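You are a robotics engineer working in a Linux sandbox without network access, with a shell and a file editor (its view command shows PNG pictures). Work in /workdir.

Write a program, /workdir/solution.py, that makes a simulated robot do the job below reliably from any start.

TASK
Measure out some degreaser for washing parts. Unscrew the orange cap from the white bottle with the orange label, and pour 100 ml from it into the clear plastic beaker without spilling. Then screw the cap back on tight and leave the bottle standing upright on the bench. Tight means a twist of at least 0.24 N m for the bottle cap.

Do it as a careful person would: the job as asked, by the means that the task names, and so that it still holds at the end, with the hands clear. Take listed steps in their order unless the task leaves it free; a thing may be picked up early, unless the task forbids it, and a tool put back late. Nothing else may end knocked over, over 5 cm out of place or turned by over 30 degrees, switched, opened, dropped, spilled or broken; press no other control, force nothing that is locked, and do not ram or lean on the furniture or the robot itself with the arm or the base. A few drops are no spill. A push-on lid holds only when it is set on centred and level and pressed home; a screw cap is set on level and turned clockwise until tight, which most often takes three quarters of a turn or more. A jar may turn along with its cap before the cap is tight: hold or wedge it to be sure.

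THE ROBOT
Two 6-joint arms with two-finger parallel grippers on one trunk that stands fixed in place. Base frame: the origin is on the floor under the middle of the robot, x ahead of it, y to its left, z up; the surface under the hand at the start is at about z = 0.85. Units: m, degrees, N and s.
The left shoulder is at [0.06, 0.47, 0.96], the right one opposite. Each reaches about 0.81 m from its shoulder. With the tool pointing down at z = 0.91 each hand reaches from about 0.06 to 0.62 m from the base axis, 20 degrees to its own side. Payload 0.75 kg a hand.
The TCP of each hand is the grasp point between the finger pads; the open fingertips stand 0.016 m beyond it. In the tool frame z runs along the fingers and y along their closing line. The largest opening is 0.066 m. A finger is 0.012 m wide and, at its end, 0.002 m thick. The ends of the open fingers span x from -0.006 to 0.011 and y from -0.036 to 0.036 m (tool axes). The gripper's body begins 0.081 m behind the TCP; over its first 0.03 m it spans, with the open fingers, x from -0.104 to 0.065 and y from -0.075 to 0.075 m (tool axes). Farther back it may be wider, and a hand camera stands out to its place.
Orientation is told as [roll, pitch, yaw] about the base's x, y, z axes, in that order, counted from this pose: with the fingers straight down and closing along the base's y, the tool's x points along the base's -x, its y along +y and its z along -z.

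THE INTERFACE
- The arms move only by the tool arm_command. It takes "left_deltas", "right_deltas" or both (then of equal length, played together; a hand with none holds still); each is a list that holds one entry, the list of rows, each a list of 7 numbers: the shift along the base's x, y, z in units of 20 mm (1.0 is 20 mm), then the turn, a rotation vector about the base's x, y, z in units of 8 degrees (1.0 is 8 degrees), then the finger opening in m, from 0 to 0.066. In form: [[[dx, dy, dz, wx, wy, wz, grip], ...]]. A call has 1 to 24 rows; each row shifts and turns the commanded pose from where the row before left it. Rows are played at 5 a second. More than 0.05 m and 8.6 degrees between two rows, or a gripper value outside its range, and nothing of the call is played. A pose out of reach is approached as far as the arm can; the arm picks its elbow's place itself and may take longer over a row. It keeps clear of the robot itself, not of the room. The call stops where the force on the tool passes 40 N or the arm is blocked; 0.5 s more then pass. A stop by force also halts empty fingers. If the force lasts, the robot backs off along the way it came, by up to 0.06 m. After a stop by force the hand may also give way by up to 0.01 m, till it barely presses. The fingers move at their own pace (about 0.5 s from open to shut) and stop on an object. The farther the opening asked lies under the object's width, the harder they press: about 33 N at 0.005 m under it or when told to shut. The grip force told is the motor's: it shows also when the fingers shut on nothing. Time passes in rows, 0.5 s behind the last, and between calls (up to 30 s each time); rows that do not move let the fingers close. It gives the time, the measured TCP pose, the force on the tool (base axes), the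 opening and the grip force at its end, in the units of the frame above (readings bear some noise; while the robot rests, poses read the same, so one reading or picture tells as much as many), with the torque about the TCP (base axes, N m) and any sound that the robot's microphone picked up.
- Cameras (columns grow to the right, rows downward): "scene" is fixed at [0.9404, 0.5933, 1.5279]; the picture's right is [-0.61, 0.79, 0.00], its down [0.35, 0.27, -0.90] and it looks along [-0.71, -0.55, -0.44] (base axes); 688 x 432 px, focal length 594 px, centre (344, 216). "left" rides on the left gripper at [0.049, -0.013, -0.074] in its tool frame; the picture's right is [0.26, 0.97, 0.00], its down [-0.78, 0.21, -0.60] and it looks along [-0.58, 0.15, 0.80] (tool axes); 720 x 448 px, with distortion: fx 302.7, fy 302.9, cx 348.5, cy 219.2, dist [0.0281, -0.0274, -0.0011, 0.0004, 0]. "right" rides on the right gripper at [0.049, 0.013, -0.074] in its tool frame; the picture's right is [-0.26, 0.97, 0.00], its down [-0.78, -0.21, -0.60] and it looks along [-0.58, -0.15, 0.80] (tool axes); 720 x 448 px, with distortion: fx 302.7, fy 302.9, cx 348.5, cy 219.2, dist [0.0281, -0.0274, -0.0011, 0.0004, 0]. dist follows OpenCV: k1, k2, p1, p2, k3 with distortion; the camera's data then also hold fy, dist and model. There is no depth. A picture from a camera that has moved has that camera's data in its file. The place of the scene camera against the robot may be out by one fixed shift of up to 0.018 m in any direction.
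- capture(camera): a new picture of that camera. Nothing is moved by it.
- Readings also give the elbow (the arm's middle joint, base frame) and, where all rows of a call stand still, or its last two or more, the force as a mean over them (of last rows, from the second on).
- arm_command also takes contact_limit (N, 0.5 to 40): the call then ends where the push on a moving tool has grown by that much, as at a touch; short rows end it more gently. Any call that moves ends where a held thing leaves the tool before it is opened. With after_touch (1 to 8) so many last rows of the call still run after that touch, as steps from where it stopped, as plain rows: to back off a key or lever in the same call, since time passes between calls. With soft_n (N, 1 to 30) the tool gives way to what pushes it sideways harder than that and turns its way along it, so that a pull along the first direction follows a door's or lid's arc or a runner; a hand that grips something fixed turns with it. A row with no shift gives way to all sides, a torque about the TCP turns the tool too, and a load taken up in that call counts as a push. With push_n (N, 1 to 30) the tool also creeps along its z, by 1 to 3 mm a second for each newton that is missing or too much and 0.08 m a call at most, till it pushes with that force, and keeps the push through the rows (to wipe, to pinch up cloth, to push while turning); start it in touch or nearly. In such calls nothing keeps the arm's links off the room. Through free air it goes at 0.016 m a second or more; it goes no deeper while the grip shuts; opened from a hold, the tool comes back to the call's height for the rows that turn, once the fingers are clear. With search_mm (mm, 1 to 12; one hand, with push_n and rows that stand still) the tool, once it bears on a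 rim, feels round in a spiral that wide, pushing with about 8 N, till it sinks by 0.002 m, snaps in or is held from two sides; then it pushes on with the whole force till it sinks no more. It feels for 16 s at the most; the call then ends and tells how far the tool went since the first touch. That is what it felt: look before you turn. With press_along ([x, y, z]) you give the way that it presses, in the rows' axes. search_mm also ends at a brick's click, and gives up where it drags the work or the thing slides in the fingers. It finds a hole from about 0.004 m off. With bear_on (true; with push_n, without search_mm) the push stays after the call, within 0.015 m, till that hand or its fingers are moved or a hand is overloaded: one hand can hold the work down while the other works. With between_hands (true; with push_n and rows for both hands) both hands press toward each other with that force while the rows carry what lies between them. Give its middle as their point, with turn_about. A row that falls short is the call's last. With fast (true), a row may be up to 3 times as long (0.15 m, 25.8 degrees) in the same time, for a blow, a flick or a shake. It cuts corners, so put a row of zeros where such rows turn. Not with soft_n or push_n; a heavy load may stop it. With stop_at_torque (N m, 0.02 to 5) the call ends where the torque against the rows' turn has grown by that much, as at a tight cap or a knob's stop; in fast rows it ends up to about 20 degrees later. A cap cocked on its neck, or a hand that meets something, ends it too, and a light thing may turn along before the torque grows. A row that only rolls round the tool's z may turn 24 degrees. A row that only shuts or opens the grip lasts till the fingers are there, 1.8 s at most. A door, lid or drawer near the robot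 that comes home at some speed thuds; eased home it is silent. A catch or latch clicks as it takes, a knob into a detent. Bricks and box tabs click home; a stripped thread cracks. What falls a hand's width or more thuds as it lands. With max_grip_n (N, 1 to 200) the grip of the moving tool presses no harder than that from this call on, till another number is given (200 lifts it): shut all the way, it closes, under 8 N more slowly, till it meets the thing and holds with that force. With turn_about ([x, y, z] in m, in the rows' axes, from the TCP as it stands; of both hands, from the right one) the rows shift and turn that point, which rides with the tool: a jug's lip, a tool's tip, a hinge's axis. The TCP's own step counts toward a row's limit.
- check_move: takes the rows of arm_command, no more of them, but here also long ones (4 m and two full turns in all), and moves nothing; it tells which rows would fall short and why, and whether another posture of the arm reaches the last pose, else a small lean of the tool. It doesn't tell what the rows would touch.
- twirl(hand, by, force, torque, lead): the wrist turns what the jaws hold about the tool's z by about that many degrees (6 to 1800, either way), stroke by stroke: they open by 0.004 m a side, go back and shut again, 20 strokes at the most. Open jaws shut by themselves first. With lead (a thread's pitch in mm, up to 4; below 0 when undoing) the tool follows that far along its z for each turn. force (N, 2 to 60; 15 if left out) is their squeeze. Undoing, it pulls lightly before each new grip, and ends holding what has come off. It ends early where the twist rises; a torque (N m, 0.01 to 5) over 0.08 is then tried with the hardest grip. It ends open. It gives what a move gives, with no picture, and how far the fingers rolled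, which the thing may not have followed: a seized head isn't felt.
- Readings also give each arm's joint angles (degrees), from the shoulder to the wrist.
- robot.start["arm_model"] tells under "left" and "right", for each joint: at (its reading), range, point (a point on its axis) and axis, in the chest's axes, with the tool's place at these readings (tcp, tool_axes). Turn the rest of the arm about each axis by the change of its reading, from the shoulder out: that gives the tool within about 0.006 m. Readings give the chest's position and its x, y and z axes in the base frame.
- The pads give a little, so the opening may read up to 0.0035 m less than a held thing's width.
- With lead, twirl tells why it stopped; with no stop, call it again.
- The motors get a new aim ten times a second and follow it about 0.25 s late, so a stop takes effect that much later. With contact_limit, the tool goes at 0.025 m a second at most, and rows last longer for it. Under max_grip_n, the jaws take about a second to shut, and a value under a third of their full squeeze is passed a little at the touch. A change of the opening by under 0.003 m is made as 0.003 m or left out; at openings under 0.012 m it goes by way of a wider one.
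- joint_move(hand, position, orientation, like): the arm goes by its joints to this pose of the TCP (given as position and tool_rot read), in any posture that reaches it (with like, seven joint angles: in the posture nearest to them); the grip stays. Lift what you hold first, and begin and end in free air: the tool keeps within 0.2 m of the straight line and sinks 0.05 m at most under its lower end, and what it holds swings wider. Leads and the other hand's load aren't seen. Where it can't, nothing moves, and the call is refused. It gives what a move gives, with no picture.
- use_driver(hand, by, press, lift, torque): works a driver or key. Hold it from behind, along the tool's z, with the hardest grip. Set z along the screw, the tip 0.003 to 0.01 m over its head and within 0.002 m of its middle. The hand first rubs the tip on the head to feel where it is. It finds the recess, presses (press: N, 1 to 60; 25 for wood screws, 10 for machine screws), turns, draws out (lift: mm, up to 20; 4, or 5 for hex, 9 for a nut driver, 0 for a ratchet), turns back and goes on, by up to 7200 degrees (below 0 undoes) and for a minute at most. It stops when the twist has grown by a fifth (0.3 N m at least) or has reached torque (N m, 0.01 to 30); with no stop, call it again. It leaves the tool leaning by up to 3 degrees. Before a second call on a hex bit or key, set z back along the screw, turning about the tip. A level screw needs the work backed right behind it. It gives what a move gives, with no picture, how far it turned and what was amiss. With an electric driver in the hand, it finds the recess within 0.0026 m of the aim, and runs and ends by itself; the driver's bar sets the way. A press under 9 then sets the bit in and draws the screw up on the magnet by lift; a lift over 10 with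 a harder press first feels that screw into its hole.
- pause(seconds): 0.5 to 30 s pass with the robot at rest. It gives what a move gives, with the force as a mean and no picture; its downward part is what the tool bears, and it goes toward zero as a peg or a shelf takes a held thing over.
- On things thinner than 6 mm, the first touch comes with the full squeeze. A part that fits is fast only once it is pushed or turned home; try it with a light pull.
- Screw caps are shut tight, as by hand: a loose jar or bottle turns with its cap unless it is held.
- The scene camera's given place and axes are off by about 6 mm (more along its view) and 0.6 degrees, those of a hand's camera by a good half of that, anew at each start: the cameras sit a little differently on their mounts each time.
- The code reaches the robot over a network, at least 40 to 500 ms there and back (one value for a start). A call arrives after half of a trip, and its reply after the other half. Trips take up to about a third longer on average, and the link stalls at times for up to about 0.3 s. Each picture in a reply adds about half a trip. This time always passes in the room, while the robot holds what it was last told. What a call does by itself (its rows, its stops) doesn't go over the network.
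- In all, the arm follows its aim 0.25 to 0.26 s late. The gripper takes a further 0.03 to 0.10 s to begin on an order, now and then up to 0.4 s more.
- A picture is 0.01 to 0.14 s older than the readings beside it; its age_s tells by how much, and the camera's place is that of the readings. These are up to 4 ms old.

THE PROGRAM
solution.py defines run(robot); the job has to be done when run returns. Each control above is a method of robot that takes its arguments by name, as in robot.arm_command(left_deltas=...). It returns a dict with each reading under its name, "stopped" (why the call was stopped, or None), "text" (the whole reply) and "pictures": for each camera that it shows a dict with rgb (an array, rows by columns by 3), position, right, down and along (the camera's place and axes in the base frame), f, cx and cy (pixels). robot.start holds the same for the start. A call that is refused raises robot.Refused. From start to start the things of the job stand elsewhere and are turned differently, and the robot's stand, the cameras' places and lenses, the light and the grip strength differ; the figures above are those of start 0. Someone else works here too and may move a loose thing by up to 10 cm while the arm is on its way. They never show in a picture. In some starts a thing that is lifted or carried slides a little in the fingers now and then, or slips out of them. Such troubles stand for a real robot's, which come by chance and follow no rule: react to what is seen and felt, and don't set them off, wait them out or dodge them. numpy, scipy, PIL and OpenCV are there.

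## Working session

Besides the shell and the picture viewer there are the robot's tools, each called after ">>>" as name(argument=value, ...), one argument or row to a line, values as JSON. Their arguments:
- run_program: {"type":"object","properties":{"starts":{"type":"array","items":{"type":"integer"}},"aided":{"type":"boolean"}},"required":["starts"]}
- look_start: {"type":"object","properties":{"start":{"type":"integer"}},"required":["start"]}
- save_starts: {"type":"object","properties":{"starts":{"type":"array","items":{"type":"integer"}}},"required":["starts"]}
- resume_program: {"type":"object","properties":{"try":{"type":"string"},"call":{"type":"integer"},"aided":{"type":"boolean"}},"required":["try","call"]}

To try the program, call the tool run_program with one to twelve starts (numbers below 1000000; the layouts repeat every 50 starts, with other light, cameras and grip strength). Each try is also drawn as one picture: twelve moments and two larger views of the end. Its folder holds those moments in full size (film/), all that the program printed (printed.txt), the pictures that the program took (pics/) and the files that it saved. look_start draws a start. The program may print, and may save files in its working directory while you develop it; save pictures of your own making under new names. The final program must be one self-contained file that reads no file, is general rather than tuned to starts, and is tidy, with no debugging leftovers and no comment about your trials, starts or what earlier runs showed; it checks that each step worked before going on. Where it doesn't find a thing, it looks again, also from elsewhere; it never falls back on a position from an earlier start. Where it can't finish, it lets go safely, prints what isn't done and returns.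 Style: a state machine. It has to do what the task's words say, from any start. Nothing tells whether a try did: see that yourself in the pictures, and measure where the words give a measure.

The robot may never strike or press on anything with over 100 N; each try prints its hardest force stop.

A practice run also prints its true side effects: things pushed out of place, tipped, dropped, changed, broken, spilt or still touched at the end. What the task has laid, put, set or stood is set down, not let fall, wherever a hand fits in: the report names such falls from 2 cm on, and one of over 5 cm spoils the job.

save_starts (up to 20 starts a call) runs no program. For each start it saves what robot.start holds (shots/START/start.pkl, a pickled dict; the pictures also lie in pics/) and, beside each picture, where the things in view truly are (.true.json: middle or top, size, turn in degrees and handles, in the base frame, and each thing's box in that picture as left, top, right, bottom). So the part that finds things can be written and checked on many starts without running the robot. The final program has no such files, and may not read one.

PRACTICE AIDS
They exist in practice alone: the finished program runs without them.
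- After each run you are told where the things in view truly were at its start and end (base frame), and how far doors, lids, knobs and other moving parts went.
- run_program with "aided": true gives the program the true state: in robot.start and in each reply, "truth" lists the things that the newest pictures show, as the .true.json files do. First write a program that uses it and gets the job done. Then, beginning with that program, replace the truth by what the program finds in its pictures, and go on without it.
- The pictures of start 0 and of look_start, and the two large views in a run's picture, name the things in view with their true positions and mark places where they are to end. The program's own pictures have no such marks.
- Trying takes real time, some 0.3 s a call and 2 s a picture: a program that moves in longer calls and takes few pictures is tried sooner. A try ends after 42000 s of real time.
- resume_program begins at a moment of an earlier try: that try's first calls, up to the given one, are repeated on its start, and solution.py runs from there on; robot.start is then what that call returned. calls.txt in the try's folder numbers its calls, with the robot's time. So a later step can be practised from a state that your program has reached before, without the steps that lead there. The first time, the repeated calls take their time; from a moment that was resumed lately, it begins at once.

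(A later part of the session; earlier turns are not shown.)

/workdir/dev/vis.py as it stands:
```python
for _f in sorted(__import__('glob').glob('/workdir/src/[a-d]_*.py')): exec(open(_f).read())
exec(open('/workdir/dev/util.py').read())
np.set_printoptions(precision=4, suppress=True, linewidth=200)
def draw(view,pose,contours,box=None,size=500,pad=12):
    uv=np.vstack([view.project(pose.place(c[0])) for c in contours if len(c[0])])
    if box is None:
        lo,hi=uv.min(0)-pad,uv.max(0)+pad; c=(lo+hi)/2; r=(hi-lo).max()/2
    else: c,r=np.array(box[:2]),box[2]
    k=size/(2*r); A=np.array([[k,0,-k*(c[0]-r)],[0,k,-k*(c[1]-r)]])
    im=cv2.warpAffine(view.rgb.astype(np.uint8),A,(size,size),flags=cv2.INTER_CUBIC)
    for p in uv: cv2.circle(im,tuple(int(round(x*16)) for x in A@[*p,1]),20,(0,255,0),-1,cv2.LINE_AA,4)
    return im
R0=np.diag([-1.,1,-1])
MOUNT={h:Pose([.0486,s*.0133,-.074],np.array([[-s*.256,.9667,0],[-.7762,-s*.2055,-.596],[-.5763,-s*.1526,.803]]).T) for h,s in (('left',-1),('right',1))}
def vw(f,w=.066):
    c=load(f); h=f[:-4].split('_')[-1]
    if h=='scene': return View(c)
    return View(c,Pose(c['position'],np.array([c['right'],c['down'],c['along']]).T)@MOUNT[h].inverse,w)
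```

>>> run_program(
  starts=[211,214,215,217,218,219,220,221,223,224,225,227],
  aided=false,
)

```text
start 211: the program ran to its end; ended at 422 s after 313 calls; force stops 0; side effects: none; picture: runs/068_start211/film.png
truly, at the start (base frame, m): degreaser bottle middle [0.469, 0.12, 0.944], turned -27.0 degrees; wash beaker middle [0.463, -0.146, 0.895], turned -136.0 degrees; bottle cap middle [0.469, 0.12, 1.033], turned -27.0 degrees; yellow harness brake connector middle [0.599, 0.189, 0.865], turned -60.0 degrees; blue-ringed harness throttle connector middle [0.609, 0.203, 0.868], turned -80.0 degrees; wiring harness middle [0.595, 0.239, 0.857], turned 163.0 degrees; yellow-ringed harness brake connector middle [0.607, 0.228, 0.864], turned -121.0 degrees; green harness display connector middle [0.62, 0.201, 0.876], turned -59.0 degrees; harness branch middle [0.629, 0.249, 0.869]; harness branch middle [0.632, 0.244, 0.865]; harness branch middle [0.633, 0.247, 0.858]
truly, at the end (base frame, m): degreaser bottle middle [0.391, 0.157, 0.944], turned -30.0 degrees; wash beaker middle [0.463, -0.146, 0.895], turned -136.0 degrees; bottle cap middle [0.391, 0.157, 1.034], turned 44.0 degrees; right brake handle middle [0.663, 0.106, 0.862], turned to -0.0 degrees (shut 0.0, open 22.0); left brake handle middle [0.683, -0.012, 0.862], turned to -0.0 degrees (shut 0.0, open 22.0); brake lever lead middle [0.699, 0.058, 0.855]; left brake lever middle [0.702, 0.052, 0.865], turned -90.0 degrees; right brake lever middle [0.725, 0.13, 0.865], turned -90.0 degrees; left brake plug middle [0.718, 0.076, 0.854], turned 26.0 degrees; chainring middle [0.747, 0.39, 0.86], turned 95.0 degrees; right barrel adjuster middle [0.728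, 0.178, 0.865], turned to 0.0 degrees (shut 0.0, open 1800.0)
truly, parts that move: left brake handle turns from 0 (shut) to 22 (open) degrees: -0 at the start, -0 to -0 on the way, -0 at the end; right brake handle turns from 0 (shut) to 22 (open) degrees: -0 at the start, -0 to -0 on the way, -0 at the end; left barrel adjuster turns from 0 (shut) to 1800 (open) degrees: 0 at the start, 0 to 0 on the way, 0 at the end; right barrel adjuster turns from 0 (shut) to 1800 (open) degrees: 0 at the start, 0 to 0 on the way, 0 at the end
the bottle has shifted in the fingers
Done: about 100 ml poured, cap tight, bottle standing

start 214: the program ran to its end; ended at 391 s after 294 calls; force stops 0; side effects: none; picture: runs/068_start214/film.png
truly, at the start (base frame, m): degreaser bottle middle [0.461, 0.126, 0.944], turned -108.0 degrees; wash beaker middle [0.499, -0.142, 0.895], turned -118.0 degrees; bottle cap middle [0.461, 0.126, 1.033], turned -108.0 degrees; yellow harness brake connector middle [0.599, 0.189, 0.865], turned -60.0 degrees
truly, at the end (base frame, m): degreaser bottle middle [0.375, 0.156, 0.944], turned -102.0 degrees; wash beaker middle [0.499, -0.142, 0.895], turned -118.0 degrees; bottle cap middle [0.375, 0.156, 1.034], turned -53.0 degrees; yellow harness brake connector middle [0.599, 0.189, 0.865], turned -60.0 degrees; green harness display connector middle [0.62, 0.201, 0.876], turned -59.0 degrees; test lead plug middle [0.591, 0.566, 0.855], turned 96.0 degrees; yellow-ringed harness brake connector middle [0.607, 0.228, 0.864], turned -121.0 degrees; wiring harness middle [0.595, 0.239, 0.857], turned 163.0 degrees; harness branch middle [0.629, 0.249, 0.869]; right brake handle middle [0.663, 0.106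, 0.862], turned to -0.0 degrees (shut 0.0, open 22.0); harness main connector middle [0.644, 0.188, 0.856], turned 56.0 degrees; harness branch middle [0.632, 0.244, 0.865]; harness cable middle [0.64, 0.219, 0.859]; harness branch middle [0.633, 0.247, 0.858]; harness branch middle [0.639, 0.24, 0.859]; left brake handle middle [0.683, -0.012, 0.862], turned to -0.0 degrees (shut 0.0, open 22.0)
truly, parts that move: left brake handle turns from 0 (shut) to 22 (open) degrees: -0 at the start, -0 to -0 on the way, -0 at the end; right brake handle turns from 0 (shut) to 22 (open) degrees: -0 at the start, -0 to -0 on the way, -0 at the end; left barrel adjuster turns from 0 (shut) to 1800 (open) degrees: 0 at the start, 0 to 0 on the way, 0 at the end
Done: about 109 ml poured, cap tight, bottle standing

start 215: the program ran to its end; ended at 509 s after 316 calls; force stops 0; side effects: none; picture: runs/068_start215/film.png
truly, at the start (base frame, m): degreaser bottle middle [0.458, 0.063, 0.944], turned -151.0 degrees; wash beaker middle [0.537, -0.127, 0.895], turned -110.0 degrees; bottle cap middle [0.458, 0.063, 1.033], turned -151.0 degrees; yellow harness brake connector middle [0.599, 0.189, 0.865], turned -60.0 degrees; blue-ringed harness throttle connector middle [0.609, 0.203, 0.868], turned -80.0 degrees; green harness display connector middle [0.62, 0.201, 0.876], turned -59.0 degrees; yellow-ringed harness brake connector middle [0.607, 0.228, 0.864], turned -121.0 degrees; wiring harness middle [0.595, 0.239, 0.857], turned 163.0 degrees; harness branch middle [0.629, 0.249, 0.869]; harness branch middle [0.632, 0.244, 0.865]; harness branch middle [0.633, 0.247, 0.858]; harness cable middle [0.64, 0.219, 0.859]; harness branch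 middle [0.639, 0.24, 0.859]; harness main connector middle [0.644, 0.188, 0.856], turned 56.0 degrees
truly, at the end (base frame, m): degreaser bottle middle [0.379, 0.137, 0.944], turned -143.0 degrees; wash beaker middle [0.537, -0.127, 0.895], turned -110.0 degrees; bottle cap middle [0.379, 0.137, 1.034], turned -73.0 degrees; yellow harness brake connector middle [0.599, 0.189, 0.865], turned -60.0 degrees; test lead plug middle [0.591, 0.566, 0.855], turned 96.0 degrees; green harness display connector middle [0.62, 0.201, 0.876], turned -59.0 degrees; yellow-ringed harness brake connector middle [0.607, 0.228, 0.864], turned -121.0 degrees; wiring harness middle [0.595, 0.239, 0.857], turned 163.0 degrees; harness branch middle [0.629, 0.249, 0.869]; right brake handle middle [0.663, 0.106, 0.862], turned to -0.0 degrees (shut 0.0, open 22.0); harness branch middle [0.632, 0.244, 0.865]; harness main connector middle [0.644, 0.188, 0.856], turned 56.0 degrees; harness branch middle [0.633, 0.247, 0.858]; harness cable middle [0.64, 0.219, 0.859]; harness branch middle [0.639, 0.24, 0.859]; left brake handle middle [0.683, -0.012, 0.862], turned to -0.0 degrees (shut 0.0, open 22.0)
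truly, parts that move: left brake handle turns from 0 (shut) to 22 (open) degrees: -0 at the start, -0 to -0 on the way, -0 at the end; right brake handle turns from 0 (shut) to 22 (open) degrees: -0 at the start, -0 to -0 on the way, -0 at the end; left barrel adjuster turns from 0 (shut) to 1800 (open) degrees: 0 at the start, 0 to 0 on the way, 0 at the end
Done: about 98 ml poured, cap tight, bottle standing

start 217: the program ran to its end; ended at 470 s after 312 calls; force stops 0; side effects: none; picture: runs/068_start217/film.png
truly, at the start (base frame, m): degreaser bottle middle [0.396, 0.041, 0.944], turned -104.0 degrees; wash beaker middle [0.408, -0.119, 0.895], turned -28.0 degrees; bottle cap middle [0.396, 0.041, 1.033], turned -104.0 degrees; yellow harness brake connector middle [0.599, 0.189, 0.865], turned -60.0 degrees; blue-ringed harness throttle connector middle [0.609, 0.203, 0.868], turned -80.0 degrees
truly, at the end (base frame, m): degreaser bottle middle [0.38, 0.153, 0.944], turned -67.0 degrees; wash beaker middle [0.408, -0.119, 0.895], turned -28.0 degrees; bottle cap middle [0.38, 0.153, 1.034], turned 18.0 degrees; yellow harness brake connector middle [0.599, 0.189, 0.865], turned -60.0 degrees; green harness display connector middle [0.62, 0.201, 0.876], turned -59.0 degrees; test lead plug middle [0.591, 0.566, 0.855], turned 96.0 degrees; yellow-ringed harness brake connector middle [0.607, 0.228, 0.864], turned -121.0 degrees; wiring harness middle [0.595, 0.239, 0.857], turned 163.0 degrees; right brake handle middle [0.663, 0.106, 0.862], turned to -0.0 degrees (shut 0.0, open 22.0); harness main connector middle [0.644, 0.188, 0.856], turned 56.0 degrees; harness branch middle [0.629, 0.249, 0.869];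 harness cable middle [0.64, 0.219, 0.859]; harness branch middle [0.632, 0.244, 0.865]; harness branch middle [0.633, 0.247, 0.858]; harness branch middle [0.639, 0.24, 0.859]; left brake handle middle [0.683, -0.012, 0.862], turned to -0.0 degrees (shut 0.0, open 22.0)
truly, parts that move: left brake handle turns from 0 (shut) to 22 (open) degrees: -0 at the start, -0 to -0 on the way, -0 at the end; right brake handle turns from 0 (shut) to 22 (open) degrees: -0 at the start, -0 to -0 on the way, -0 at the end
the bottle has shifted in the fingers
Done: about 98 ml poured, cap tight, bottle standing

start 218: the program ran to its end; ended at 481 s after 284 calls; force stops 0; side effects: none; picture: runs/068_start218/film.png
truly, at the start (base frame, m): degreaser bottle middle [0.398, -0.019, 0.944], turned -13.0 degrees; wash beaker middle [0.367, -0.28, 0.895], turned 179.0 degrees; bottle cap middle [0.398, -0.019, 1.033], turned -13.0 degrees; test lead plug middle [0.541, 0.516, 0.855], turned 96.0 degrees; lock ring middle [0.55, -0.38, 0.9], turned -90.0 degrees; nail brush middle [0.52, -0.47, 0.867], turned -5.0 degrees
truly, at the end (base frame, m): degreaser bottle middle [0.329, 0.12, 0.944], turned -2.0 degrees; wash beaker middle [0.367, -0.28, 0.895], turned 179.0 degrees; bottle cap middle [0.329, 0.12, 1.034], turned 69.0 degrees; test lead plug middle [0.541, 0.516, 0.855], turned 96.0 degrees; yellow harness brake connector middle [0.549, 0.139, 0.865], turned -60.0 degrees; wiring harness middle [0.545, 0.189, 0.857], turned 163.0 degrees; right brake handle middle [0.613, 0.055, 0.862], turned to -0.0 degrees (shut 0.0, open 22.0); harness cable middle [0.59, 0.168, 0.859]; chainring middle [0.697, 0.34, 0.86], turned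 95.0 degrees; left brake handle middle [0.633, -0.062, 0.862], turned to -0.0 degrees (shut 0.0, open 22.0); brake lever lead middle [0.649, 0.008, 0.855]; right brake lever middle [0.675, 0.08, 0.865], turned -90.0 degrees
truly, parts that move: left brake handle turns from 0 (shut) to 22 (open) degrees: -0 at the start, -0 to -0 on the way, -0 at the end; right brake handle turns from 0 (shut) to 22 (open) degrees: -0 at the start, -0 to -0 on the way, -0 at the end; left barrel adjuster turns from 0 (shut) to 1800 (open) degrees: 0 at the start, 0 to 0 on the way, 0 at the end; right barrel adjuster turns from 0 (shut) to 1800 (open) degrees: 0 at the start, 0 to 0 on the way, 0 at the end; run button slides from 0 (shut) to 4 (open) mm: -0 at the start, -0 to -0 on the way, -0 at the end
Done: about 100 ml poured, cap tight, bottle standing

start 219: the program ran to its end; ended at 538 s after 319 calls; force stops 0; side effects: none; picture: runs/068_start219/film.png
truly, at the start (base frame, m): degreaser bottle middle [0.384, 0.208, 0.944], turned -25.0 degrees; wash beaker middle [0.347, -0.159, 0.895], turned 12.0 degrees; bottle cap middle [0.384, 0.208, 1.033], turned -25.0 degrees; microfibre cloth middle [0.38, -0.512, 0.853], its own corners [[0.27, -0.417, 0.854], [0.285, -0.619, 0.853], [0.489, -0.607, 0.855], [0.476, -0.402, 0.856]], 100% lying open; yellow harness brake connector middle [0.549, 0.239, 0.865], turned -60.0 degrees; yellow-ringed harness brake connector middle [0.557, 0.278, 0.864], turned -121.0 degrees; wiring harness middle [0.545, 0.289, 0.857], turned 163.0 degrees; blue-ringed harness throttle connector middle [0.559, 0.253, 0.868], turned -80.0 degrees; green harness display connector middle [0.57, 0.251, 0.876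], turned -59.0 degrees; nail brush middle [0.52, -0.37, 0.867], turned -5.0 degrees; harness branch middle [0.579, 0.299, 0.869]; harness branch middle [0.582, 0.294, 0.865]; harness branch middle [0.583, 0.297, 0.858]; harness branch middle [0.589, 0.29, 0.859]; harness cable middle [0.59, 0.269, 0.859]; sponge middle [0.48, -0.68, 0.866]
truly, at the end (base frame, m): degreaser bottle middle [0.366, 0.161, 0.944], turned -28.0 degrees; wash beaker middle [0.347, -0.159, 0.895], turned 12.0 degrees; bottle cap middle [0.366, 0.161, 1.034], turned 42.0 degrees; wiring harness middle [0.545, 0.289, 0.857], turned 163.0 degrees; yellow-ringed harness brake connector middle [0.557, 0.278, 0.864], turned -121.0 degrees; right brake handle middle [0.613, 0.156, 0.862], turned to -0.0 degrees (shut 0.0, open 22.0); left brake handle middle [0.633, 0.038, 0.862], turned to -0.0 degrees (shut 0.0, open 22.0); brake lever lead middle [0.649, 0.108, 0.855]; left brake lever middle [0.652, 0.102, 0.865], turned -90.0 degrees; chainring middle [0.697, 0.44, 0.86], turned 95.0 degrees; right brake lever middle [0.675, 0.18, 0.865], turned -90.0 degrees; right barrel adjuster middle [0.678, 0.228, 0.865], turned to 0.0 degrees (shut 0.0, open 1800.0); left barrel adjuster middle [0.702, 0.112, 0.865], turned to 0.0 degrees (shut 0.0, open 1800.0)
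truly, parts that move: right brake handle turns from 0 (shut) to 22 (open) degrees: -0 at the start, -0 to -0 on the way, -0 at the end; left brake handle turns from 0 (shut) to 22 (open) degrees: -0 at the start, -0 to -0 on the way, -0 at the end; right barrel adjuster turns from 0 (shut) to 1800 (open) degrees: 0 at the start, 0 to 0 on the way, 0 at the end; left barrel adjuster turns from 0 (shut) to 1800 (open) degrees: 0 at the start, 0 to 0 on the way, 0 at the end
Done: about 99 ml poured, cap tight, bottle standing

start 220: the program ran to its end; ended at 426 s after 316 calls; force stops 0; side effects: none; picture: runs/068_start220/film.png
truly, at the start (base frame, m): degreaser bottle middle [0.495, 0.096, 0.944], turned -96.0 degrees; wash beaker middle [0.424, -0.251, 0.895], turned -2.0 degrees; bottle cap middle [0.495, 0.096, 1.033], turned -96.0 degrees; handlebar display middle [0.383, 0.9, 0.865], turned -90.0 degrees; display lead middle [0.484, 0.85, 0.852]; test lead plug middle [0.541, 0.566, 0.855], turned 96.0 degrees; lock ring middle [0.55, -0.33, 0.9], turned -90.0 degrees
truly, at the end (base frame, m): degreaser bottle middle [0.367, 0.155, 0.944], turned -84.0 degrees; wash beaker middle [0.424, -0.251, 0.895], turned -2.0 degrees; bottle cap middle [0.367, 0.155, 1.034], turned 93.0 degrees; right brake handle middle [0.613, 0.105, 0.862], turned to -0.0 degrees (shut 0.0, open 22.0); harness branch middle [0.579, 0.249, 0.869]; harness cable middle [0.59, 0.218, 0.859]; harness branch middle [0.589, 0.24, 0.859]; left brake handle middle [0.633, -0.012, 0.862], turned to -0.0 degrees (shut 0.0, open 22.0); brake lever lead middle [0.649, 0.058, 0.855]; left brake lever middle [0.652, 0.052, 0.865], turned -90.0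 degrees; chainring middle [0.697, 0.39, 0.86], turned 95.0 degrees; right brake lever middle [0.675, 0.13, 0.865], turned -90.0 degrees; left brake plug middle [0.668, 0.076, 0.854], turned 26.0 degrees; right barrel adjuster middle [0.678, 0.177, 0.865], turned to 0.0 degrees (shut 0.0, open 1800.0); left barrel adjuster middle [0.702, 0.062, 0.865], turned to 0.0 degrees (shut 0.0, open 1800.0); brake lever lead middle [0.693, 0.122, 0.855]
truly, parts that move: left brake handle turns from 0 (shut) to 22 (open) degrees: -0 at the start, -0 to -0 on the way, -0 at the end; right brake handle turns from 0 (shut) to 22 (open) degrees: -0 at the start, -0 to -0 on the way, -0 at the end; left barrel adjuster turns from 0 (shut) to 1800 (open) degrees: 0 at the start, 0 to 0 on the way, 0 at the end; right barrel adjuster turns from 0 (shut) to 1800 (open) degrees: 0 at the start, 0 to 0 on the way, 0 at the end
Done: about 99 ml poured, cap tight, bottle standing

start 221: the program ran to its end; ended at 451 s after 338 calls; force stops 0; side effects: none; picture: runs/068_start221/film.png
truly, at the start (base frame, m): degreaser bottle middle [0.39, 0.014, 0.944], turned -14.0 degrees; wash beaker middle [0.501, -0.259, 0.895], turned -157.0 degrees; bottle cap middle [0.39, 0.014, 1.033], turned -14.0 degrees; lock ring middle [0.6, -0.33, 0.9], turned -90.0 degrees; yellow harness brake connector middle [0.599, 0.189, 0.865], turned -60.0 degrees
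truly, at the end (base frame, m): degreaser bottle middle [0.374, 0.159, 0.944], turned -8.0 degrees; wash beaker middle [0.501, -0.259, 0.895], turned -157.0 degrees; bottle cap middle [0.374, 0.159, 1.034], turned 64.0 degrees; yellow harness brake connector middle [0.599, 0.189, 0.865], turned -60.0 degrees; test lead plug middle [0.591, 0.566, 0.855], turned 96.0 degrees; green harness display connector middle [0.62, 0.201, 0.876], turned -59.0 degrees; yellow-ringed harness brake connector middle [0.607, 0.228, 0.864], turned -121.0 degrees; wiring harness middle [0.595, 0.239, 0.857], turned 163.0 degrees; harness branch middle [0.629, 0.249, 0.869]; right brake handle middle [0.663, 0.105, 0.862], turned to -0.0 degrees (shut 0.0, open 22.0); harness branch middle [0.632, 0.244, 0.865]; harness main connector middle [0.644, 0.187, 0.856], turned 56.0 degrees; harness branch middle [0.633, 0.247, 0.858]; harness cable middle [0.64, 0.218, 0.859]; harness branch middle [0.639, 0.24, 0.859]; left brake handle middle [0.683, -0.013, 0.862], turned to -0.0 degrees (shut 0.0, open 22.0)
truly, parts that move: left brake handle turns from 0 (shut) to 22 (open) degrees: -0 at the start, -0 to -0 on the way, -0 at the end; right brake handle turns from 0 (shut) to 22 (open) degrees: -0 at the start, -0 to -0 on the way, -0 at the end
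Done: about 99 ml poured, cap tight, bottle standing

start 223: the program ran to its end; ended at 468 s after 308 calls; force stops 0; side effects: none; picture: runs/068_start223/film.png
truly, at the start (base frame, m): degreaser bottle middle [0.416, 0.073, 0.944], turned 164.0 degrees; wash beaker middle [0.435, -0.185, 0.895], turned -129.0 degrees; bottle cap middle [0.416, 0.073, 1.033], turned 164.0 degrees; yellow harness brake connector middle [0.549, 0.189, 0.865], turned -60.0 degrees; blue-ringed harness throttle connector middle [0.559, 0.203, 0.868], turned -80.0 degrees; green harness display connector middle [0.57, 0.201, 0.876], turned -59.0 degrees; yellow-ringed harness brake connector middle [0.557, 0.228, 0.864], turned -121.0 degrees; wiring harness middle [0.545, 0.239, 0.857], turned 163.0 degrees; lock ring middle [0.55, -0.33, 0.9], turned -90.0 degrees; harness branch middle [0.579, 0.249, 0.869]; harness branch middle [0.582, 0.244, 0.865]
truly, at the end (base frame, m): degreaser bottle middle [0.369, 0.118, 0.944], turned 169.0 degrees; wash beaker middle [0.435, -0.185, 0.895], turned -129.0 degrees; bottle cap middle [0.369, 0.118, 1.034], turned -136.0 degrees; right brake handle middle [0.613, 0.105, 0.862], turned to -0.0 degrees (shut 0.0, open 22.0); left brake handle middle [0.633, -0.012, 0.862], turned to -0.0 degrees (shut 0.0, open 22.0); harness cable middle [0.59, 0.218, 0.859]; brake lever lead middle [0.649, 0.058, 0.855]; left brake lever middle [0.652, 0.052, 0.865], turned -90.0 degrees; chainring middle [0.697, 0.39, 0.86], turned 95.0 degrees; right brake lever middle [0.675, 0.13, 0.865], turned -90.0 degrees; right barrel adjuster middle [0.678, 0.177, 0.865], turned to 0.0 degrees (shut 0.0, open 1800.0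); left barrel adjuster middle [0.702, 0.062, 0.865], turned to 0.0 degrees (shut 0.0, open 1800.0); brake lever lead middle [0.693, 0.122, 0.855]
truly, parts that move: left brake handle turns from 0 (shut) to 22 (open) degrees: -0 at the start, -0 to -0 on the way, -0 at the end; right brake handle turns from 0 (shut) to 22 (open) degrees: -0 at the start, -0 to -0 on the way, -0 at the end; left barrel adjuster turns from 0 (shut) to 1800 (open) degrees: 0 at the start, 0 to 0 on the way, 0 at the end; right barrel adjuster turns from 0 (shut) to 1800 (open) degrees: 0 at the start, 0 to 0 on the way, 0 at the end
the bottle has shifted in the fingers
Done: about 101 ml poured, cap tight, bottle standing

start 224: the program ran to its end; ended at 438 s after 332 calls; force stops 0; side effects: none; picture: runs/068_start224/film.png
truly, at the start (base frame, m): degreaser bottle middle [0.415, 0.135, 0.944], turned 171.0 degrees; wash beaker middle [0.341, -0.096, 0.895], turned -26.0 degrees; bottle cap middle [0.415, 0.135, 1.033], turned 171.0 degrees; yellow harness brake connector middle [0.599, 0.189, 0.865], turned -60.0 degrees; wiring harness middle [0.595, 0.239, 0.857], turned 163.0 degrees; blue-ringed harness throttle connector middle [0.609, 0.203, 0.868], turned -80.0 degrees; yellow-ringed harness brake connector middle [0.607, 0.228, 0.864], turned -121.0 degrees; green harness display connector middle [0.62, 0.201, 0.876], turned -59.0 degrees; harness branch middle [0.629, 0.249, 0.869]
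truly, at the end (base frame, m): degreaser bottle middle [0.379, 0.148, 0.944], turned -179.0 degrees; wash beaker middle [0.341, -0.096, 0.895], turned -26.0 degrees; bottle cap middle [0.379, 0.148, 1.034], turned -106.0 degrees; yellow harness brake connector middle [0.599, 0.189, 0.865], turned -60.0 degrees; blue-ringed harness throttle connector middle [0.609, 0.203, 0.868], turned -80.0 degrees; green harness display connector middle [0.62, 0.201, 0.876], turned -59.0 degrees; yellow-ringed harness brake connector middle [0.607, 0.228, 0.864], turned -121.0 degrees; wiring harness middle [0.595, 0.239, 0.857], turned 163.0 degrees; harness branch middle [0.629, 0.249, 0.869]; right brake handle middle [0.663, 0.106, 0.862], turned to -0.0 degrees (shut 0.0, open 22.0); harness branch middle [0.632, 0.244, 0.865]; harness cable middle [0.64, 0.219, 0.859]; harness branch middle [0.639, 0.24, 0.859]; left brake handle middle [0.683, -0.012, 0.862], turned to -0.0 degrees (shut 0.0, open 22.0); brake lever lead middle [0.699, 0.058, 0.855]; left brake lever middle [0.702, 0.052, 0.865], turned -90.0 degrees
truly, parts that move: left brake handle turns from 0 (shut) to 22 (open) degrees: -0 at the start, -0 to -0 on the way, -0 at the end; right brake handle turns from 0 (shut) to 22 (open) degrees: -0 at the start, -0 to -0 on the way, -0 at the end
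Done: about 100 ml poured, cap tight, bottle standing

start 225: the program ran to its end; ended at 524 s after 353 calls; force stops 0; side effects: none; picture: runs/068_start225/film.png
truly, at the start (base frame, m): degreaser bottle middle [0.456, 0.132, 0.944], turned -92.0 degrees; wash beaker middle [0.457, -0.162, 0.895], turned 59.0 degrees; bottle cap middle [0.456, 0.132, 1.033], turned -92.0 degrees
truly, at the end (base frame, m): degreaser bottle middle [0.408, 0.175, 0.944], turned -89.0 degrees; wash beaker middle [0.457, -0.162, 0.895], turned 59.0 degrees; bottle cap middle [0.408, 0.175, 1.034], turned -13.0 degrees; yellow harness brake connector middle [0.649, 0.189, 0.865], turned -60.0 degrees; green harness display connector middle [0.67, 0.201, 0.876], turned -59.0 degrees; yellow-ringed harness brake connector middle [0.657, 0.228, 0.864], turned -121.0 degrees; wiring harness middle [0.645, 0.239, 0.857], turned 163.0 degrees; test lead plug middle [0.641, 0.566, 0.855], turned 96.0 degrees; harness branch middle [0.679, 0.249, 0.869]; harness branch middle [0.682, 0.244, 0.865]; harness main connector middle [0.694, 0.187, 0.856], turned 56.0 degrees; harness cable middle [0.69, 0.218, 0.859]; right brake handle middle [0.713, 0.105, 0.862], turned to -0.0 degrees (shut 0.0, open 22.0); harness branch middle [0.683, 0.247, 0.858]; harness branch middle [0.689, 0.24, 0.859]; left brake handle middle [0.733, -0.013, 0.862], turned to -0.0 degrees (shut 0.0, open 22.0)
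truly, parts that move: right brake handle turns from 0 (shut) to 22 (open) degrees: -0 at the start, -0 to -0 on the way, -0 at the end; left brake handle turns from 0 (shut) to 22 (open) degrees: -0 at the start, -0 to -0 on the way, -0 at the end; left barrel adjuster turns from 0 (shut) to 1800 (open) degrees: 0 at the start, 0 to 0 on the way, 0 at the end
the bottle has shifted in the fingers
the bottle has shifted in the fingers
Done: about 102 ml poured, cap tight, bottle standing

start 227: the program ran to its end; ended at 477 s after 318 calls; force stops 0; side effects: none; picture: runs/068_start227/film.png
truly, at the start (base frame, m): degreaser bottle middle [0.441, 0.167, 0.944], turned -84.0 degrees; wash beaker middle [0.452, -0.043, 0.895], turned -174.0 degrees; bottle cap middle [0.441, 0.167, 1.033], turned -84.0 degrees; microfibre cloth middle [0.43, -0.512, 0.853], its own corners [[0.32, -0.417, 0.854], [0.335, -0.619, 0.853], [0.539, -0.607, 0.855], [0.526, -0.402, 0.856]], 100% lying open; nail brush middle [0.57, -0.37, 0.867], turned -5.0 degrees; yellow harness brake connector middle [0.599, 0.239, 0.865], turned -60.0 degrees; blue-ringed harness throttle connector middle [0.609, 0.253, 0.868], turned -80.0 degrees; green harness display connector middle [0.62, 0.251, 0.876], turned -59.0 degrees; yellow-ringed harness brake connector middle [0.607, 0.278, 0.864], turned -121.0 degrees; sponge middle [0.53, -0.68, 0.866]; wiring harness middle [0.595, 0.289, 0.857], turned 163.0 degrees; harness branch middle [0.629, 0.299, 0.869]
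truly, at the end (base frame, m): degreaser bottle middle [0.377, 0.148, 0.944], turned -78.0 degrees; wash beaker middle [0.452, -0.043, 0.895], turned -174.0 degrees; bottle cap middle [0.377, 0.148, 1.034], turned -17.0 degrees; wiring harness middle [0.595, 0.289, 0.857], turned 163.0 degrees; yellow-ringed harness brake connector middle [0.607, 0.278, 0.864], turned -121.0 degrees; yellow harness brake connector middle [0.599, 0.239, 0.865], turned -60.0 degrees; harness branch middle [0.629, 0.299, 0.869]; harness branch middle [0.632, 0.294, 0.865]; green harness display connector middle [0.62, 0.251, 0.876], turned -59.0 degrees; harness branch middle [0.633, 0.297, 0.858]; test lead plug middle [0.591, 0.616, 0.855], turned 96.0 degrees; harness branch middle [0.639, 0.29, 0.859]; harness cable middle [0.64, 0.269, 0.859]; right brake handle middle [0.663, 0.156, 0.862], turned to -0.0 degrees (shut 0.0, open 22.0); left brake handle middle [0.683, 0.038, 0.862], turned to -0.0 degrees (shut 0.0, open 22.0); harness main connector middle [0.644, 0.238, 0.856], turned 56.0 degrees
truly, parts that move: left brake handle turns from 0 (shut) to 22 (open) degrees: -0 at the start, -0 to -0 on the way, -0 at the end; right brake handle turns from 0 (shut) to 22 (open) degrees: -0 at the start, -0 to -0 on the way, -0 at the end; left barrel adjuster turns from 0 (shut) to 1800 (open) degrees: 0 at the start, 0 to 0 on the way, 0 at the end
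Done: about 100 ml poured, cap tight, bottle standing
```

```bash
cd /workdir && md5sum solution.py && ls runs/068_start214 runs/068_start214/pics | head -150 && cat runs/068_start214/printed.txt
```

```text
7d328bd221d9df9a25b32e9e0ebb84c0  solution.py
runs/068_start214:
calls.txt
film
film.png
pics
printed.txt
solution.py

runs/068_start214/pics:
000_left.json
000_left.png
000_right.json
000_right.png
000_scene.json
000_scene.png
002_scene.json
002_scene.png
008_right.json
008_right.png
009_scene.json
009_scene.png
013_right.json
013_right.png
015_scene.json
015_scene.png
018_right.json
018_right.png
023_right.json
023_right.png
032_right.json
032_right.png
040_scene.json
040_scene.png
063_scene.json
063_scene.png
064_scene.json
064_scene.png
068_left.json
068_left.png
073_left.json
073_left.png
077_left.json
077_left.png
081_left.json
081_left.png
089_left.json
089_left.png
111_left.json
111_left.png
113_scene.json
113_scene.png
131_left.json
131_left.png
139_right.json
139_right.png
141_left.json
141_left.png
145_left.json
145_left.png
148_left.json
148_left.png
149_left.json
149_left.png
151_left.json
151_left.png
154_left.json
154_left.png
156_left.json
156_left.png
158_left.json
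158_left.png
160_left.json
160_left.png
162_left.json
162_left.png
164_left.json
164_left.png
166_left.json
166_left.png
169_left.json
169_left.png
171_left.json
171_left.png
173_left.json
173_left.png
175_left.json
175_left.png
177_left.json
177_left.png
179_left.json
179_left.png
181_left.json
181_left.png
184_left.json
184_left.png
186_left.json
186_left.png
188_left.json
188_left.png
190_left.json
190_left.png
192_left.json
192_left.png
194_left.json
194_left.png
196_left.json
196_left.png
198_left.json
198_left.png
201_left.json
201_left.png
203_left.json
203_left.png
205_left.json
205_left.png
207_left.json
207_left.png
209_left.json
209_left.png
212_left.json
212_left.png
225_scene.json
225_scene.png
238_scene.json
238_scene.png
239_scene.json
239_scene.png
243_left.json
243_left.png
250_left.json
250_left.png
254_left.json
254_left.png
257_left.json
257_left.png
261_left.json
261_left.png
266_left.json
266_left.png
269_left.json
269_left.png
275_left.json
275_left.png
289_left.json
289_left.png
293_left.json
293_left.png
301_left.json
301_left.png
328_left.json
Done: about 109 ml poured, cap tight, bottle standing
```

View /workdir/runs/068_start214/film.png

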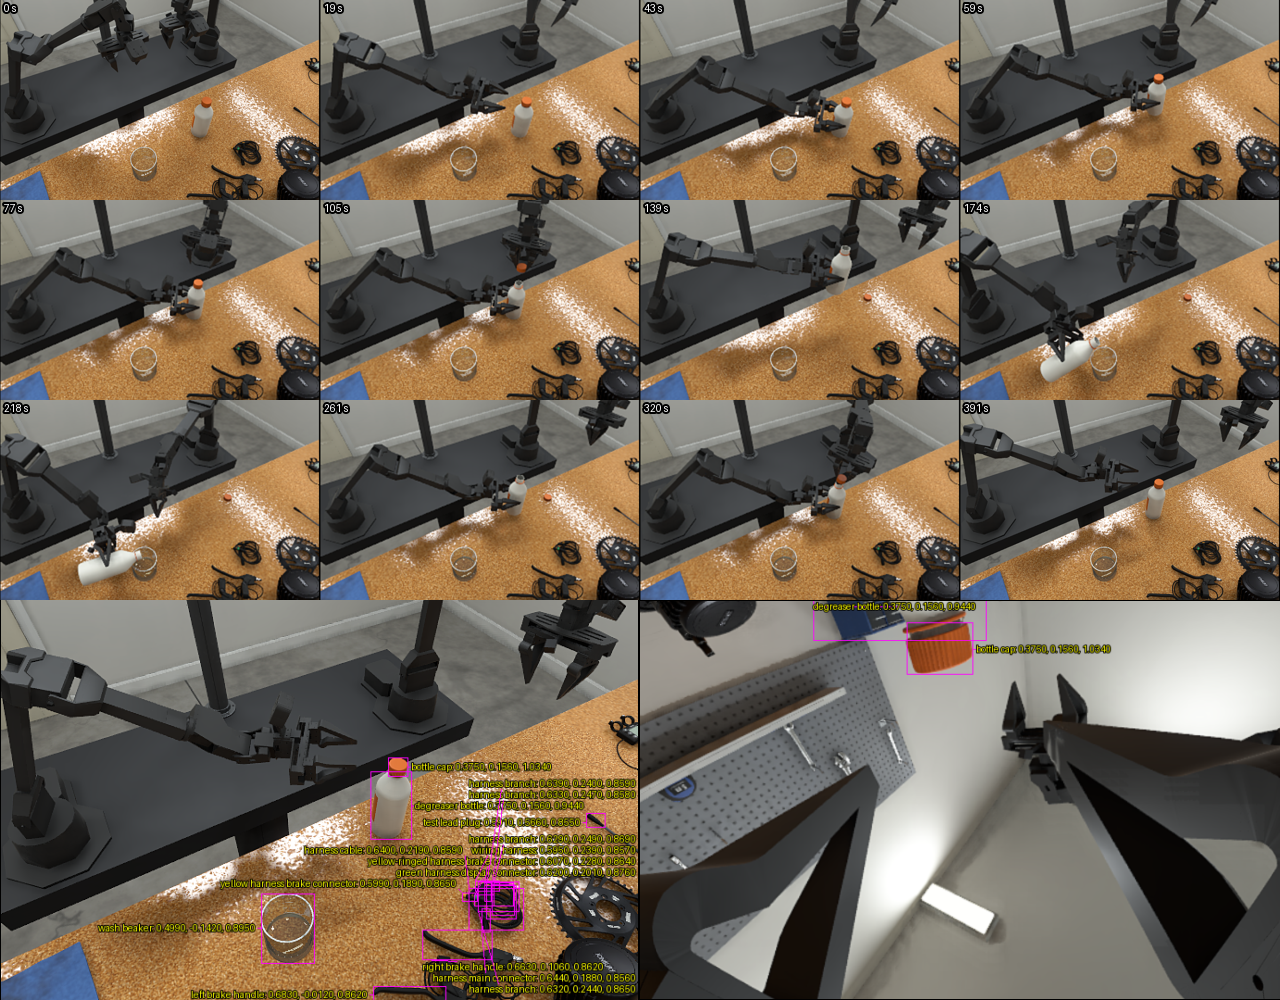

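```bash
cd /workdir; sed -n 140,216p runs/068_start214/calls.txt | cut -c1-170; cat dev/util.py; cat dev/mont.py
```

```text
140 191.8 s capture
141 193.2 s arm_command
142 193.3 s capture
143 194.7 s arm_command
144 194.8 s capture
145 196.4 s arm_command
146 196.5 s capture
147 197.9 s arm_command
148 198.0 s capture
149 199.6 s arm_command
150 199.7 s capture
151 200.9 s arm_command
152 201.0 s capture
153 202.3 s arm_command
154 202.4 s capture
155 203.8 s arm_command
156 203.9 s capture
157 205.4 s arm_command
158 205.5 s capture
159 206.9 s arm_command
160 207.0 s capture
161 208.4 s arm_command
162 208.5 s capture
163 209.9 s arm_command
164 210.0 s capture
165 211.4 s arm_command
166 211.6 s capture
167 213.0 s arm_command
168 213.1 s capture
169 214.4 s arm_command
170 214.6 s capture
171 215.9 s arm_command
172 216.1 s capture
173 217.5 s arm_command
174 217.7 s capture
175 219.0 s arm_command
176 219.2 s capture
177 220.6 s arm_command
178 220.7 s capture
179 222.0 s arm_command
180 222.1 s capture
181 223.4 s arm_command
182 223.6 s capture
183 225.1 s arm_command
184 227.7 s pause
185 227.8 s capture
186 229.5 s arm_command
187 230.8 s arm_command
188 232.0 s arm_command
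189 234.1 s arm_command
190 239.5 s arm_command
191 241.3 s arm_command
192 242.8 s arm_command
193 244.4 s arm_command
194 245.4 s arm_command
195 247.0 s arm_command
196 247.1 s capture
197 254.8 s arm_command
198 257.4 s arm_command
199 258.4 s arm_command
200 259.5 s arm_command
201 260.5 s arm_command
202 261.6 s arm_command
203 262.6 s arm_command
204 263.6 s arm_command
205 264.7 s arm_command
206 265.7 s arm_command
207 266.7 s arm_command
208 266.9 s capture
209 271.7 s capture
210 275.7 s arm_command
211 277.9 s arm_command
212 279.1 s pause
213 279.2 s capture
214 282.5 s arm_command
215 283.3 s arm_command
216 284.2 s arm_command
import json,glob,pickle,numpy as np,cv2
from PIL import Image
def load(f):
    c=json.load(open(f[:-4]+'.json'))
    c={k:(np.array(v) if isinstance(v,list) else v) for k,v in c.items()}
    c['rgb']=np.array(Image.open(f).convert('RGB')); return c
def truth(s): return {t['name']:t for c in('scene','left','right') for t in json.load(open(f'shots/{s}/pics/000_{c}.true.json'))['things']}
def sheet(ims,cols,out='dev/v.png'):
    h=max(i.shape[0] for i in ims); w=max(i.shape[1] for i in ims)
    M=np.zeros((h*((len(ims)+cols-1)//cols),w*cols,3),np.uint8)
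    for k,i in enumerate(ims): M[(k//cols)*h:(k//cols)*h+i.shape[0],(k%cols)*w:(k%cols)*w+i.shape[1]]=i if i.ndim==3 else i[...,None]
    Image.fromarray(M).save(out)
COL=[(0,0,0),(230,25,75),(60,180,75),(0,130,200),(245,130,48),(145,30,180),(70,200,200),(240,50,230),(128,128,0),(128,0,0),(0,0,128),(128,128,128)]
def plot(curves,w=780,h=420,xstep=5,title=''):
    im=np.full((h,w,3),255,np.uint8); xs=np.concatenate([c[0] for c in curves]); ys=np.concatenate([c[1] for c in curves])
    x0,x1,y0,y1=xs.min(),xs.max(),np.nanmin(ys),np.nanmax(ys)+1e-9
    X=lambda x:(np.asarray(x)-x0)/(x1-x0)*(w-50)+45; Y=lambda y:h-20-(np.asarray(y)-y0)/(y1-y0)*(h-30)
    for x in np.arange(np.ceil(x0/xstep)*xstep,x1,xstep): cv2.line(im,(int(X(x)),0),(int(X(x)),h-18),(220,)*3); cv2.putText(im,f'{x:g}',(int(X(x))-8,h-5),0,.4,(0,0,0))
    st=10**np.floor(np.log10((y1-y0)/2.5))
    if (y1-y0)/st>12: st*=2
    for y in np.arange(np.ceil(y0/st)*st,y1,st): cv2.line(im,(45,int(Y(y))),(w,int(Y(y))),(220,)*3); cv2.putText(im,f'{y:.3g}',(0,int(Y(y))+4),0,.4,(0,0,0))
    for k,c in enumerate(curves):
        cv2.polylines(im,[np.round(np.c_[X(c[0]),Y(np.nan_to_num(c[1]))]*16).astype(np.int32)],False,COL[k%12],1,cv2.LINE_AA,4)
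        if len(c)>2: cv2.putText(im,str(c[2]),(w-60,14+14*k),0,.45,COL[k%12])
    cv2.putText(im,title,(60,14),0,.5,(0,0,0)); return im
import sys,glob
from PIL import Image, ImageDraw
# mont.py out cols scale files...
out,cols,sc=sys.argv[1],int(sys.argv[2]),float(sys.argv[3]); fs=sys.argv[4:]
w,h=int(720*sc),int(448*sc)
M=Image.new('RGB',(w*cols,h*((len(fs)+cols-1)//cols)))
for i,f in enumerate(fs):
    im=Image.open(f).convert('RGB'); im=im.resize((int(im.width*sc),int(im.height*sc)),Image.LANCZOS)
    ImageDraw.Draw(im).text((4,4),'/'.join(f.split('/')[-3::2]),fill=(0,255,0))
    M.paste(im,((i%cols)*w,(i//cols)*h))
M.save(out)
```

```bash
cd /workdir && cat dev/lv.py | head -60; cat dev/vol.py | head -60; cat dev/hook.py
```

```text
import sys
exec(open('dev/vis.py').read())
def upright(v,b,size=260,half=.058):
    c=b.at(.042); s=unit(c-v.eye); side=unit(np.cross(s,b.axis)); up=np.cross(side,s)
    g=np.linspace(-half,half,size); X,Y=np.meshgrid(g,-g)
    uv=v.project(c+X[...,None]*side+Y[...,None]*up).astype(np.float32)
    return cv2.remap(v.rgb,uv,None,cv2.INTER_CUBIC).clip(0,255).astype(np.uint8)
def pours(run):
    out=[];b=None
    for f in sorted(glob.glob(f'runs/{run}/pics/*left.png')):
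        v=vw(f,.032)
        if not(.95<v.eye[2]<1.12 and v.tool.axis[2]>-.93): continue
        b=track_beaker(v,b or Pose([.45,-.12,.85]))
        if b is not None and norm(b.p-v.eye)<.385: out.append((f,v,b))
    return out
if __name__=='__main__':
    P=pours(sys.argv[1]); dry=wall_tint(*P[0][1:]); ims=[];C=[];C2=[]
    for f,v,b in P[int(sys.argv[2]):][:12]:
        t=wall_tint(v,b); im=upright(v,b); a,c=volume_of(t-dry),volume_of(t)
        cv2.putText(im,f'{f[-12:-9]} {a:.0f} {c:.0f}',(4,16),0,.5,(0,255,0),1); ims.append(im)
        C.append(((LEVELS-POOL_FLOOR)*ML_PER_METRE,np.nanmedian(t-dry,1),f[-12:-9])); C2.append((C[-1][0],np.nanmedian(t,1)))
    sheet(ims,6); top=np.array(Image.open('dev/v.png'))
    sheet([top,np.hstack([plot(C,xstep=20),plot(C2,xstep=20)])],1)
import numpy as np
s=np.linspace(0,.188,377); r=np.interp(s,[0,.002,.0021,.135,.168,.188],[0,0,.033,.033,.013,.013])
def V(th,head=0):
    t=np.radians(th)
    # liquid where z*cos - x*sin <= level ; x toward the low side
    lev=.188*np.cos(t)-.013*np.sin(t)+head
    x0=np.clip((s*np.cos(t)-lev)/np.sin(t)/np.maximum(r,1e-9),-1,1)
    return np.trapezoid(r*r*(np.arccos(x0)-x0*np.sqrt(1-x0*x0)),s)*1e6
for th in (10,30,40,50,55,60,65,70,72,74,76,78,80,82,84,86,88,90,95): print(th,round(V(th)),round(V(th,.002)))


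# ======== dev hook
import pickle, time, builtins
_log=open('log.txt','w')
def say(*a): builtins.print(*a,file=_log,flush=True)
def print(*a): say('PRINT',*a); builtins.print(JOB.rig.n,*a)
np.set_printoptions(precision=4, suppress=True, linewidth=220)
TRUTH={}; PICS=[0]; HEARD=set()
_call=Rig.call
def call(self,name,**a):
    try: r=_call(self,name,**a)
    except Setback as e: say('  !! refused',e); raise
    self.n=getattr(self,'n',0)+1
    if name=='capture': PICS[0]+=1
    if 'truth' in r: TRUTH.update({t['name']:t for t in r['truth']})
    if r.get('stopped') or 'out of reach' in r['text']: say(f'  [{self.n}] !!',name,[l for l in r['text'].split('\n') if 'stop' in l or 'reach' in l])
    for l in r['text'].split('\n'):
        if any(w in l for w in('sound','heard','microph')): say(f'  [{self.n}] ~~',l)
    return r
Rig.call=call
def tr():
    return ' '.join(f"{n[-3:]}={TRUTH[n]['centre']}/{TRUTH[n]['tilt']}/{TRUTH[n]['yaw']:.0f}" for n in ('degreaser bottle','bottle cap','wash beaker') if n in TRUTH)
def st(arm): return f"{arm.side} p={arm.pose.p} aim-p={np.round((arm.aim.p-arm.pose.p)*1000)} w={arm.width} q={arm.read('joint angles')}"
def log(job,*a): say(f"[{getattr(job.rig,'n',0)} t={job.rig.readings['time_s']}]",*a)
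def lit(v):
    if isinstance(v,Pose): return f'Pose({v.p.tolist()},{v.R.tolist()})'
    if isinstance(v,np.ndarray): return f'np.array({np.round(v.astype(float),3).tolist() if v.size>100 else v.tolist()})'.replace('nan','np.nan')
    if isinstance(v,(np.floating,np.bool_,np.integer)): return repr(v.item())
    if isinstance(v,(list,tuple)): return '['+','.join(map(lit,v))+']'
    if isinstance(v,Counter): return f'Counter({dict(v)})'
    if isinstance(v,dict): return '{'+','.join(f'{k!r}:{lit(x)}' for k,x in v.items())+'}'
    return repr(v) if isinstance(v,(int,float,str,bool)) else 'None'
def save(job,tag):
    d={'job':{k:v for k,v in vars(job).items() if k not in('rig','left','right')},'n':job.rig.n,'tag':tag}
    for a in(job.left,job.right): d[a.side]={k:v for k,v in vars(a).items() if k!='rig'}
    d['readings']={k:v for k,v in job.rig.readings.items() if k.startswith(('left_','right_','time_s'))}
    open(f'state_{job.rig.n}.txt','w').write(lit(d))
    say(f'== {job.rig.n} t={job.rig.readings["time_s"]} {tag}')
def wrap(name,after=None,state=False):
    f=getattr(Job,name)
    def g(self,*a,**k):
        if state: save(self,name)
        try: r=f(self,*a,**k)
        except Setback as e:
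            if state: log(self,'SETBACK',e,st(self.left),st(self.right),tr())
            raise
        if after and after(self,r): log(self,name,after(self,r))
        return r
    g.__name__=name; setattr(Job,name,g)
RESUME=None
def job_for(robot):
    global JOB
    if RESUME: robot.start={**RESUME['readings'],**robot.start}
    j=JOB=Job(robot); j.rig.n=0
    if 'truth' in robot.start: TRUTH.update({t['name']:t for t in robot.start['truth']})
    if RESUME:
        vars(j).update(RESUME['job']); vars(j.left).update(RESUME['left']); vars(j.right).update(RESUME['right']); j.rig.n=RESUME['n']
        first=getattr(j,RESUME['tag']); real=j.survey
        def survey(): del j.survey; return first
        j.survey=survey
    return j
for _n in 'survey approach fetch straddle grasp regrip bring centre unscrew lay_cap seek_cap pick_cap carry take_aim follow_beaker pour resume top_up put_back offer seat retake tighten let_go shut_right take_stock give_up'.split(): wrap(_n,None,True)
wrap('survey',lambda j,r:f'{j.bottle.p} {j.beaker_at} {tr()}')
wrap('hover',lambda j,r:f'err={r*1000:.1f} cap={j.bottle.at(CAP_MIDDLE)} ax={j.bottle.axis[:2]} {tr()}')
wrap('look_round',lambda j,r:f'{j.beaker_at} to_room={j.to_room} bench={j.bench:.4f} edge={j.edge:.3f} gap={j.bottle.p[0]-j.edge:.3f} {tr()}')
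wrap('note_standing',lambda j,r:f'held={j.held.p[0]*1000:.1f} b={j.bottle.p} {st(j.right)} {tr()}')
wrap('haul',lambda j,r:st(j.right))
wrap('sight_spout',lambda j,r:f'{r} sup={np.round(SUP[-1],2)} pic={PICS[0]}' if not r or j.tilt<60 else '')
wrap('sight_cap',lambda j,r:f'in tool {j.left.pose.inverse.place(r.at(CAP_TOP))*1000} {(j.left.pose.R.T@r.axis)[:2]} cam={j.left.camera_known:.2f} sup={np.round(SUP[-1],2)} {st(j.left)}')
wrap('take_cap',lambda j,r:f'{st(j.left)} gf={j.left.read("grip_force")} {tr()}')
wrap('sight_mouth',lambda j,r:f'cap {j.cap.at(CAP_TOP)*1000} {j.cap.axis[:2]} mouth in cap {(j.left.pose@j.cap).inverse.place(j.mouth.at(MOUTH))*1000} {((j.left.pose@j.cap).R.T@j.mouth.axis)[:2]} {tr()}')
wrap('gauge',lambda j,r:f'tilt {j.tilt:.1f}/{angle((j.right.pose@j.held).axis,UP):.1f} V={r:.1f} sup={np.round(SUP[-1],2)} edge={EDGE[-1]:.4f} off={np.round(1000*(j.right.pose.p-j.over_beaker(j.tilt).p))} rim={j.rim} w={j.right.width}')
wrap('lift',lambda j,r:st(j.right))
wrap('hook',lambda j,r:f'gap={j.cap_gap()*1000:.1f} {st(j.left)}')
wrap('pull_cap',lambda j,r:f'{r} {st(j.left)}')
wrap('tighten',lambda j,r:f'turned={j.turned:.0f} idle={j.idle:.2f} {np.round(TW[-20:],2)} w={j.left.width} {tr()}')
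wrap('take_aim',lambda j,r:f'way={j.way:.0f} rim={j.rim} dry={np.round(np.nanmedian(j.dry,1)[::14],2) if np.ndim(j.dry) else 0} {tr()}')
RATIO=[0];EDGE=[0];TW=[]
SUP=[0]
_rf=refind
def refind(*a,**k):
    r=_rf(*a,**k); SUP.append(r[1]); return r
_vo=volume_of
def volume_of(tint):
    v=_vo(tint); t=tint[:,np.isfinite(tint).all(0)]
    EDGE.append((-gaussian_filter1d(np.median(t,1),4,order=1,mode="nearest")*(LEVELS>POOL_FLOOR+.003)).max())
    np.save(f'tint_{JOB.rig.n}.npy',tint.astype(np.float16)); return v
_roll=Arm.roll
def roll(self,d,*a,**k):
    r=_roll(self,d,*a,**k)
    if self.side=='left' and d==1.5: TW.append(self.twist)
    return r
Arm.roll=roll
_land=Arm.land
def land(self,*k):
    a=st(self); H=[]; nd=self.nudge
    def spy(*x,**y):
        r=nd(*x,**y); H.append((round(self.pose.p[2]*1000,1),round((self.aim.p[2]-self.pose.p[2])*1000),self.read('ft_force')[2])); return r
    self.nudge=spy
    try: _land(self,*k)
    finally: del self.nudge
    if self.side=='left': say('   steps',[tuple(map(float,h)) for h in H])
    say('   land from',a[:60],'to',st(self)[:60])
Arm.land=land
def run(robot): job_for(robot).run()
def par(h):
    t=-h.p@h.axis; return f'h={t*1000:.1f} at={np.round(h.at(t)*1000,1)} lean={np.degrees(h.axis[2]):.1f} side={np.degrees(h.axis[1]):.1f}'
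_fh=find_hold
def find_hold(v,capped):
    r=_fh(v,capped); log(JOB,'find_hold',r and (par(r),np.round([support(v,v.tool@r,[c]) for c in held_bottle(v,v.tool@r,capped)],2)),'was',par(JOB.held),'w',JOB.right.width,JOB.girth); return r
wrap('lean',lambda j,r:f'{r:.1f} {st(j.right)} {tr()}')
_fl=find_leaning
def find_leaning(v,g,h,c):
    r=_fl(v,g,h,c); log(JOB,'find_leaning',r and np.round([support(v,r,[k]) for k in leaning_bottle(v,r,c)],2)); return r
wrap('lay_cap',lambda j,r:f'lying={j.lying.at(CAP_MIDDLE)} up={j.lying.axis[:2]} {st(j.left)} {tr()}')
wrap('pick_cap',lambda j,r:f'{r.__name__} lying={j.lying.at(CAP_MIDDLE)} cap={j.cap and j.cap.at(CAP_TOP)*1000} {st(j.left)} {tr()}')
wrap('seek_cap',lambda j,r:f'lying={j.lying.at(CAP_MIDDLE)} {tr()}')
wrap('free_left',lambda j,r:f'{st(j.left)}')
```

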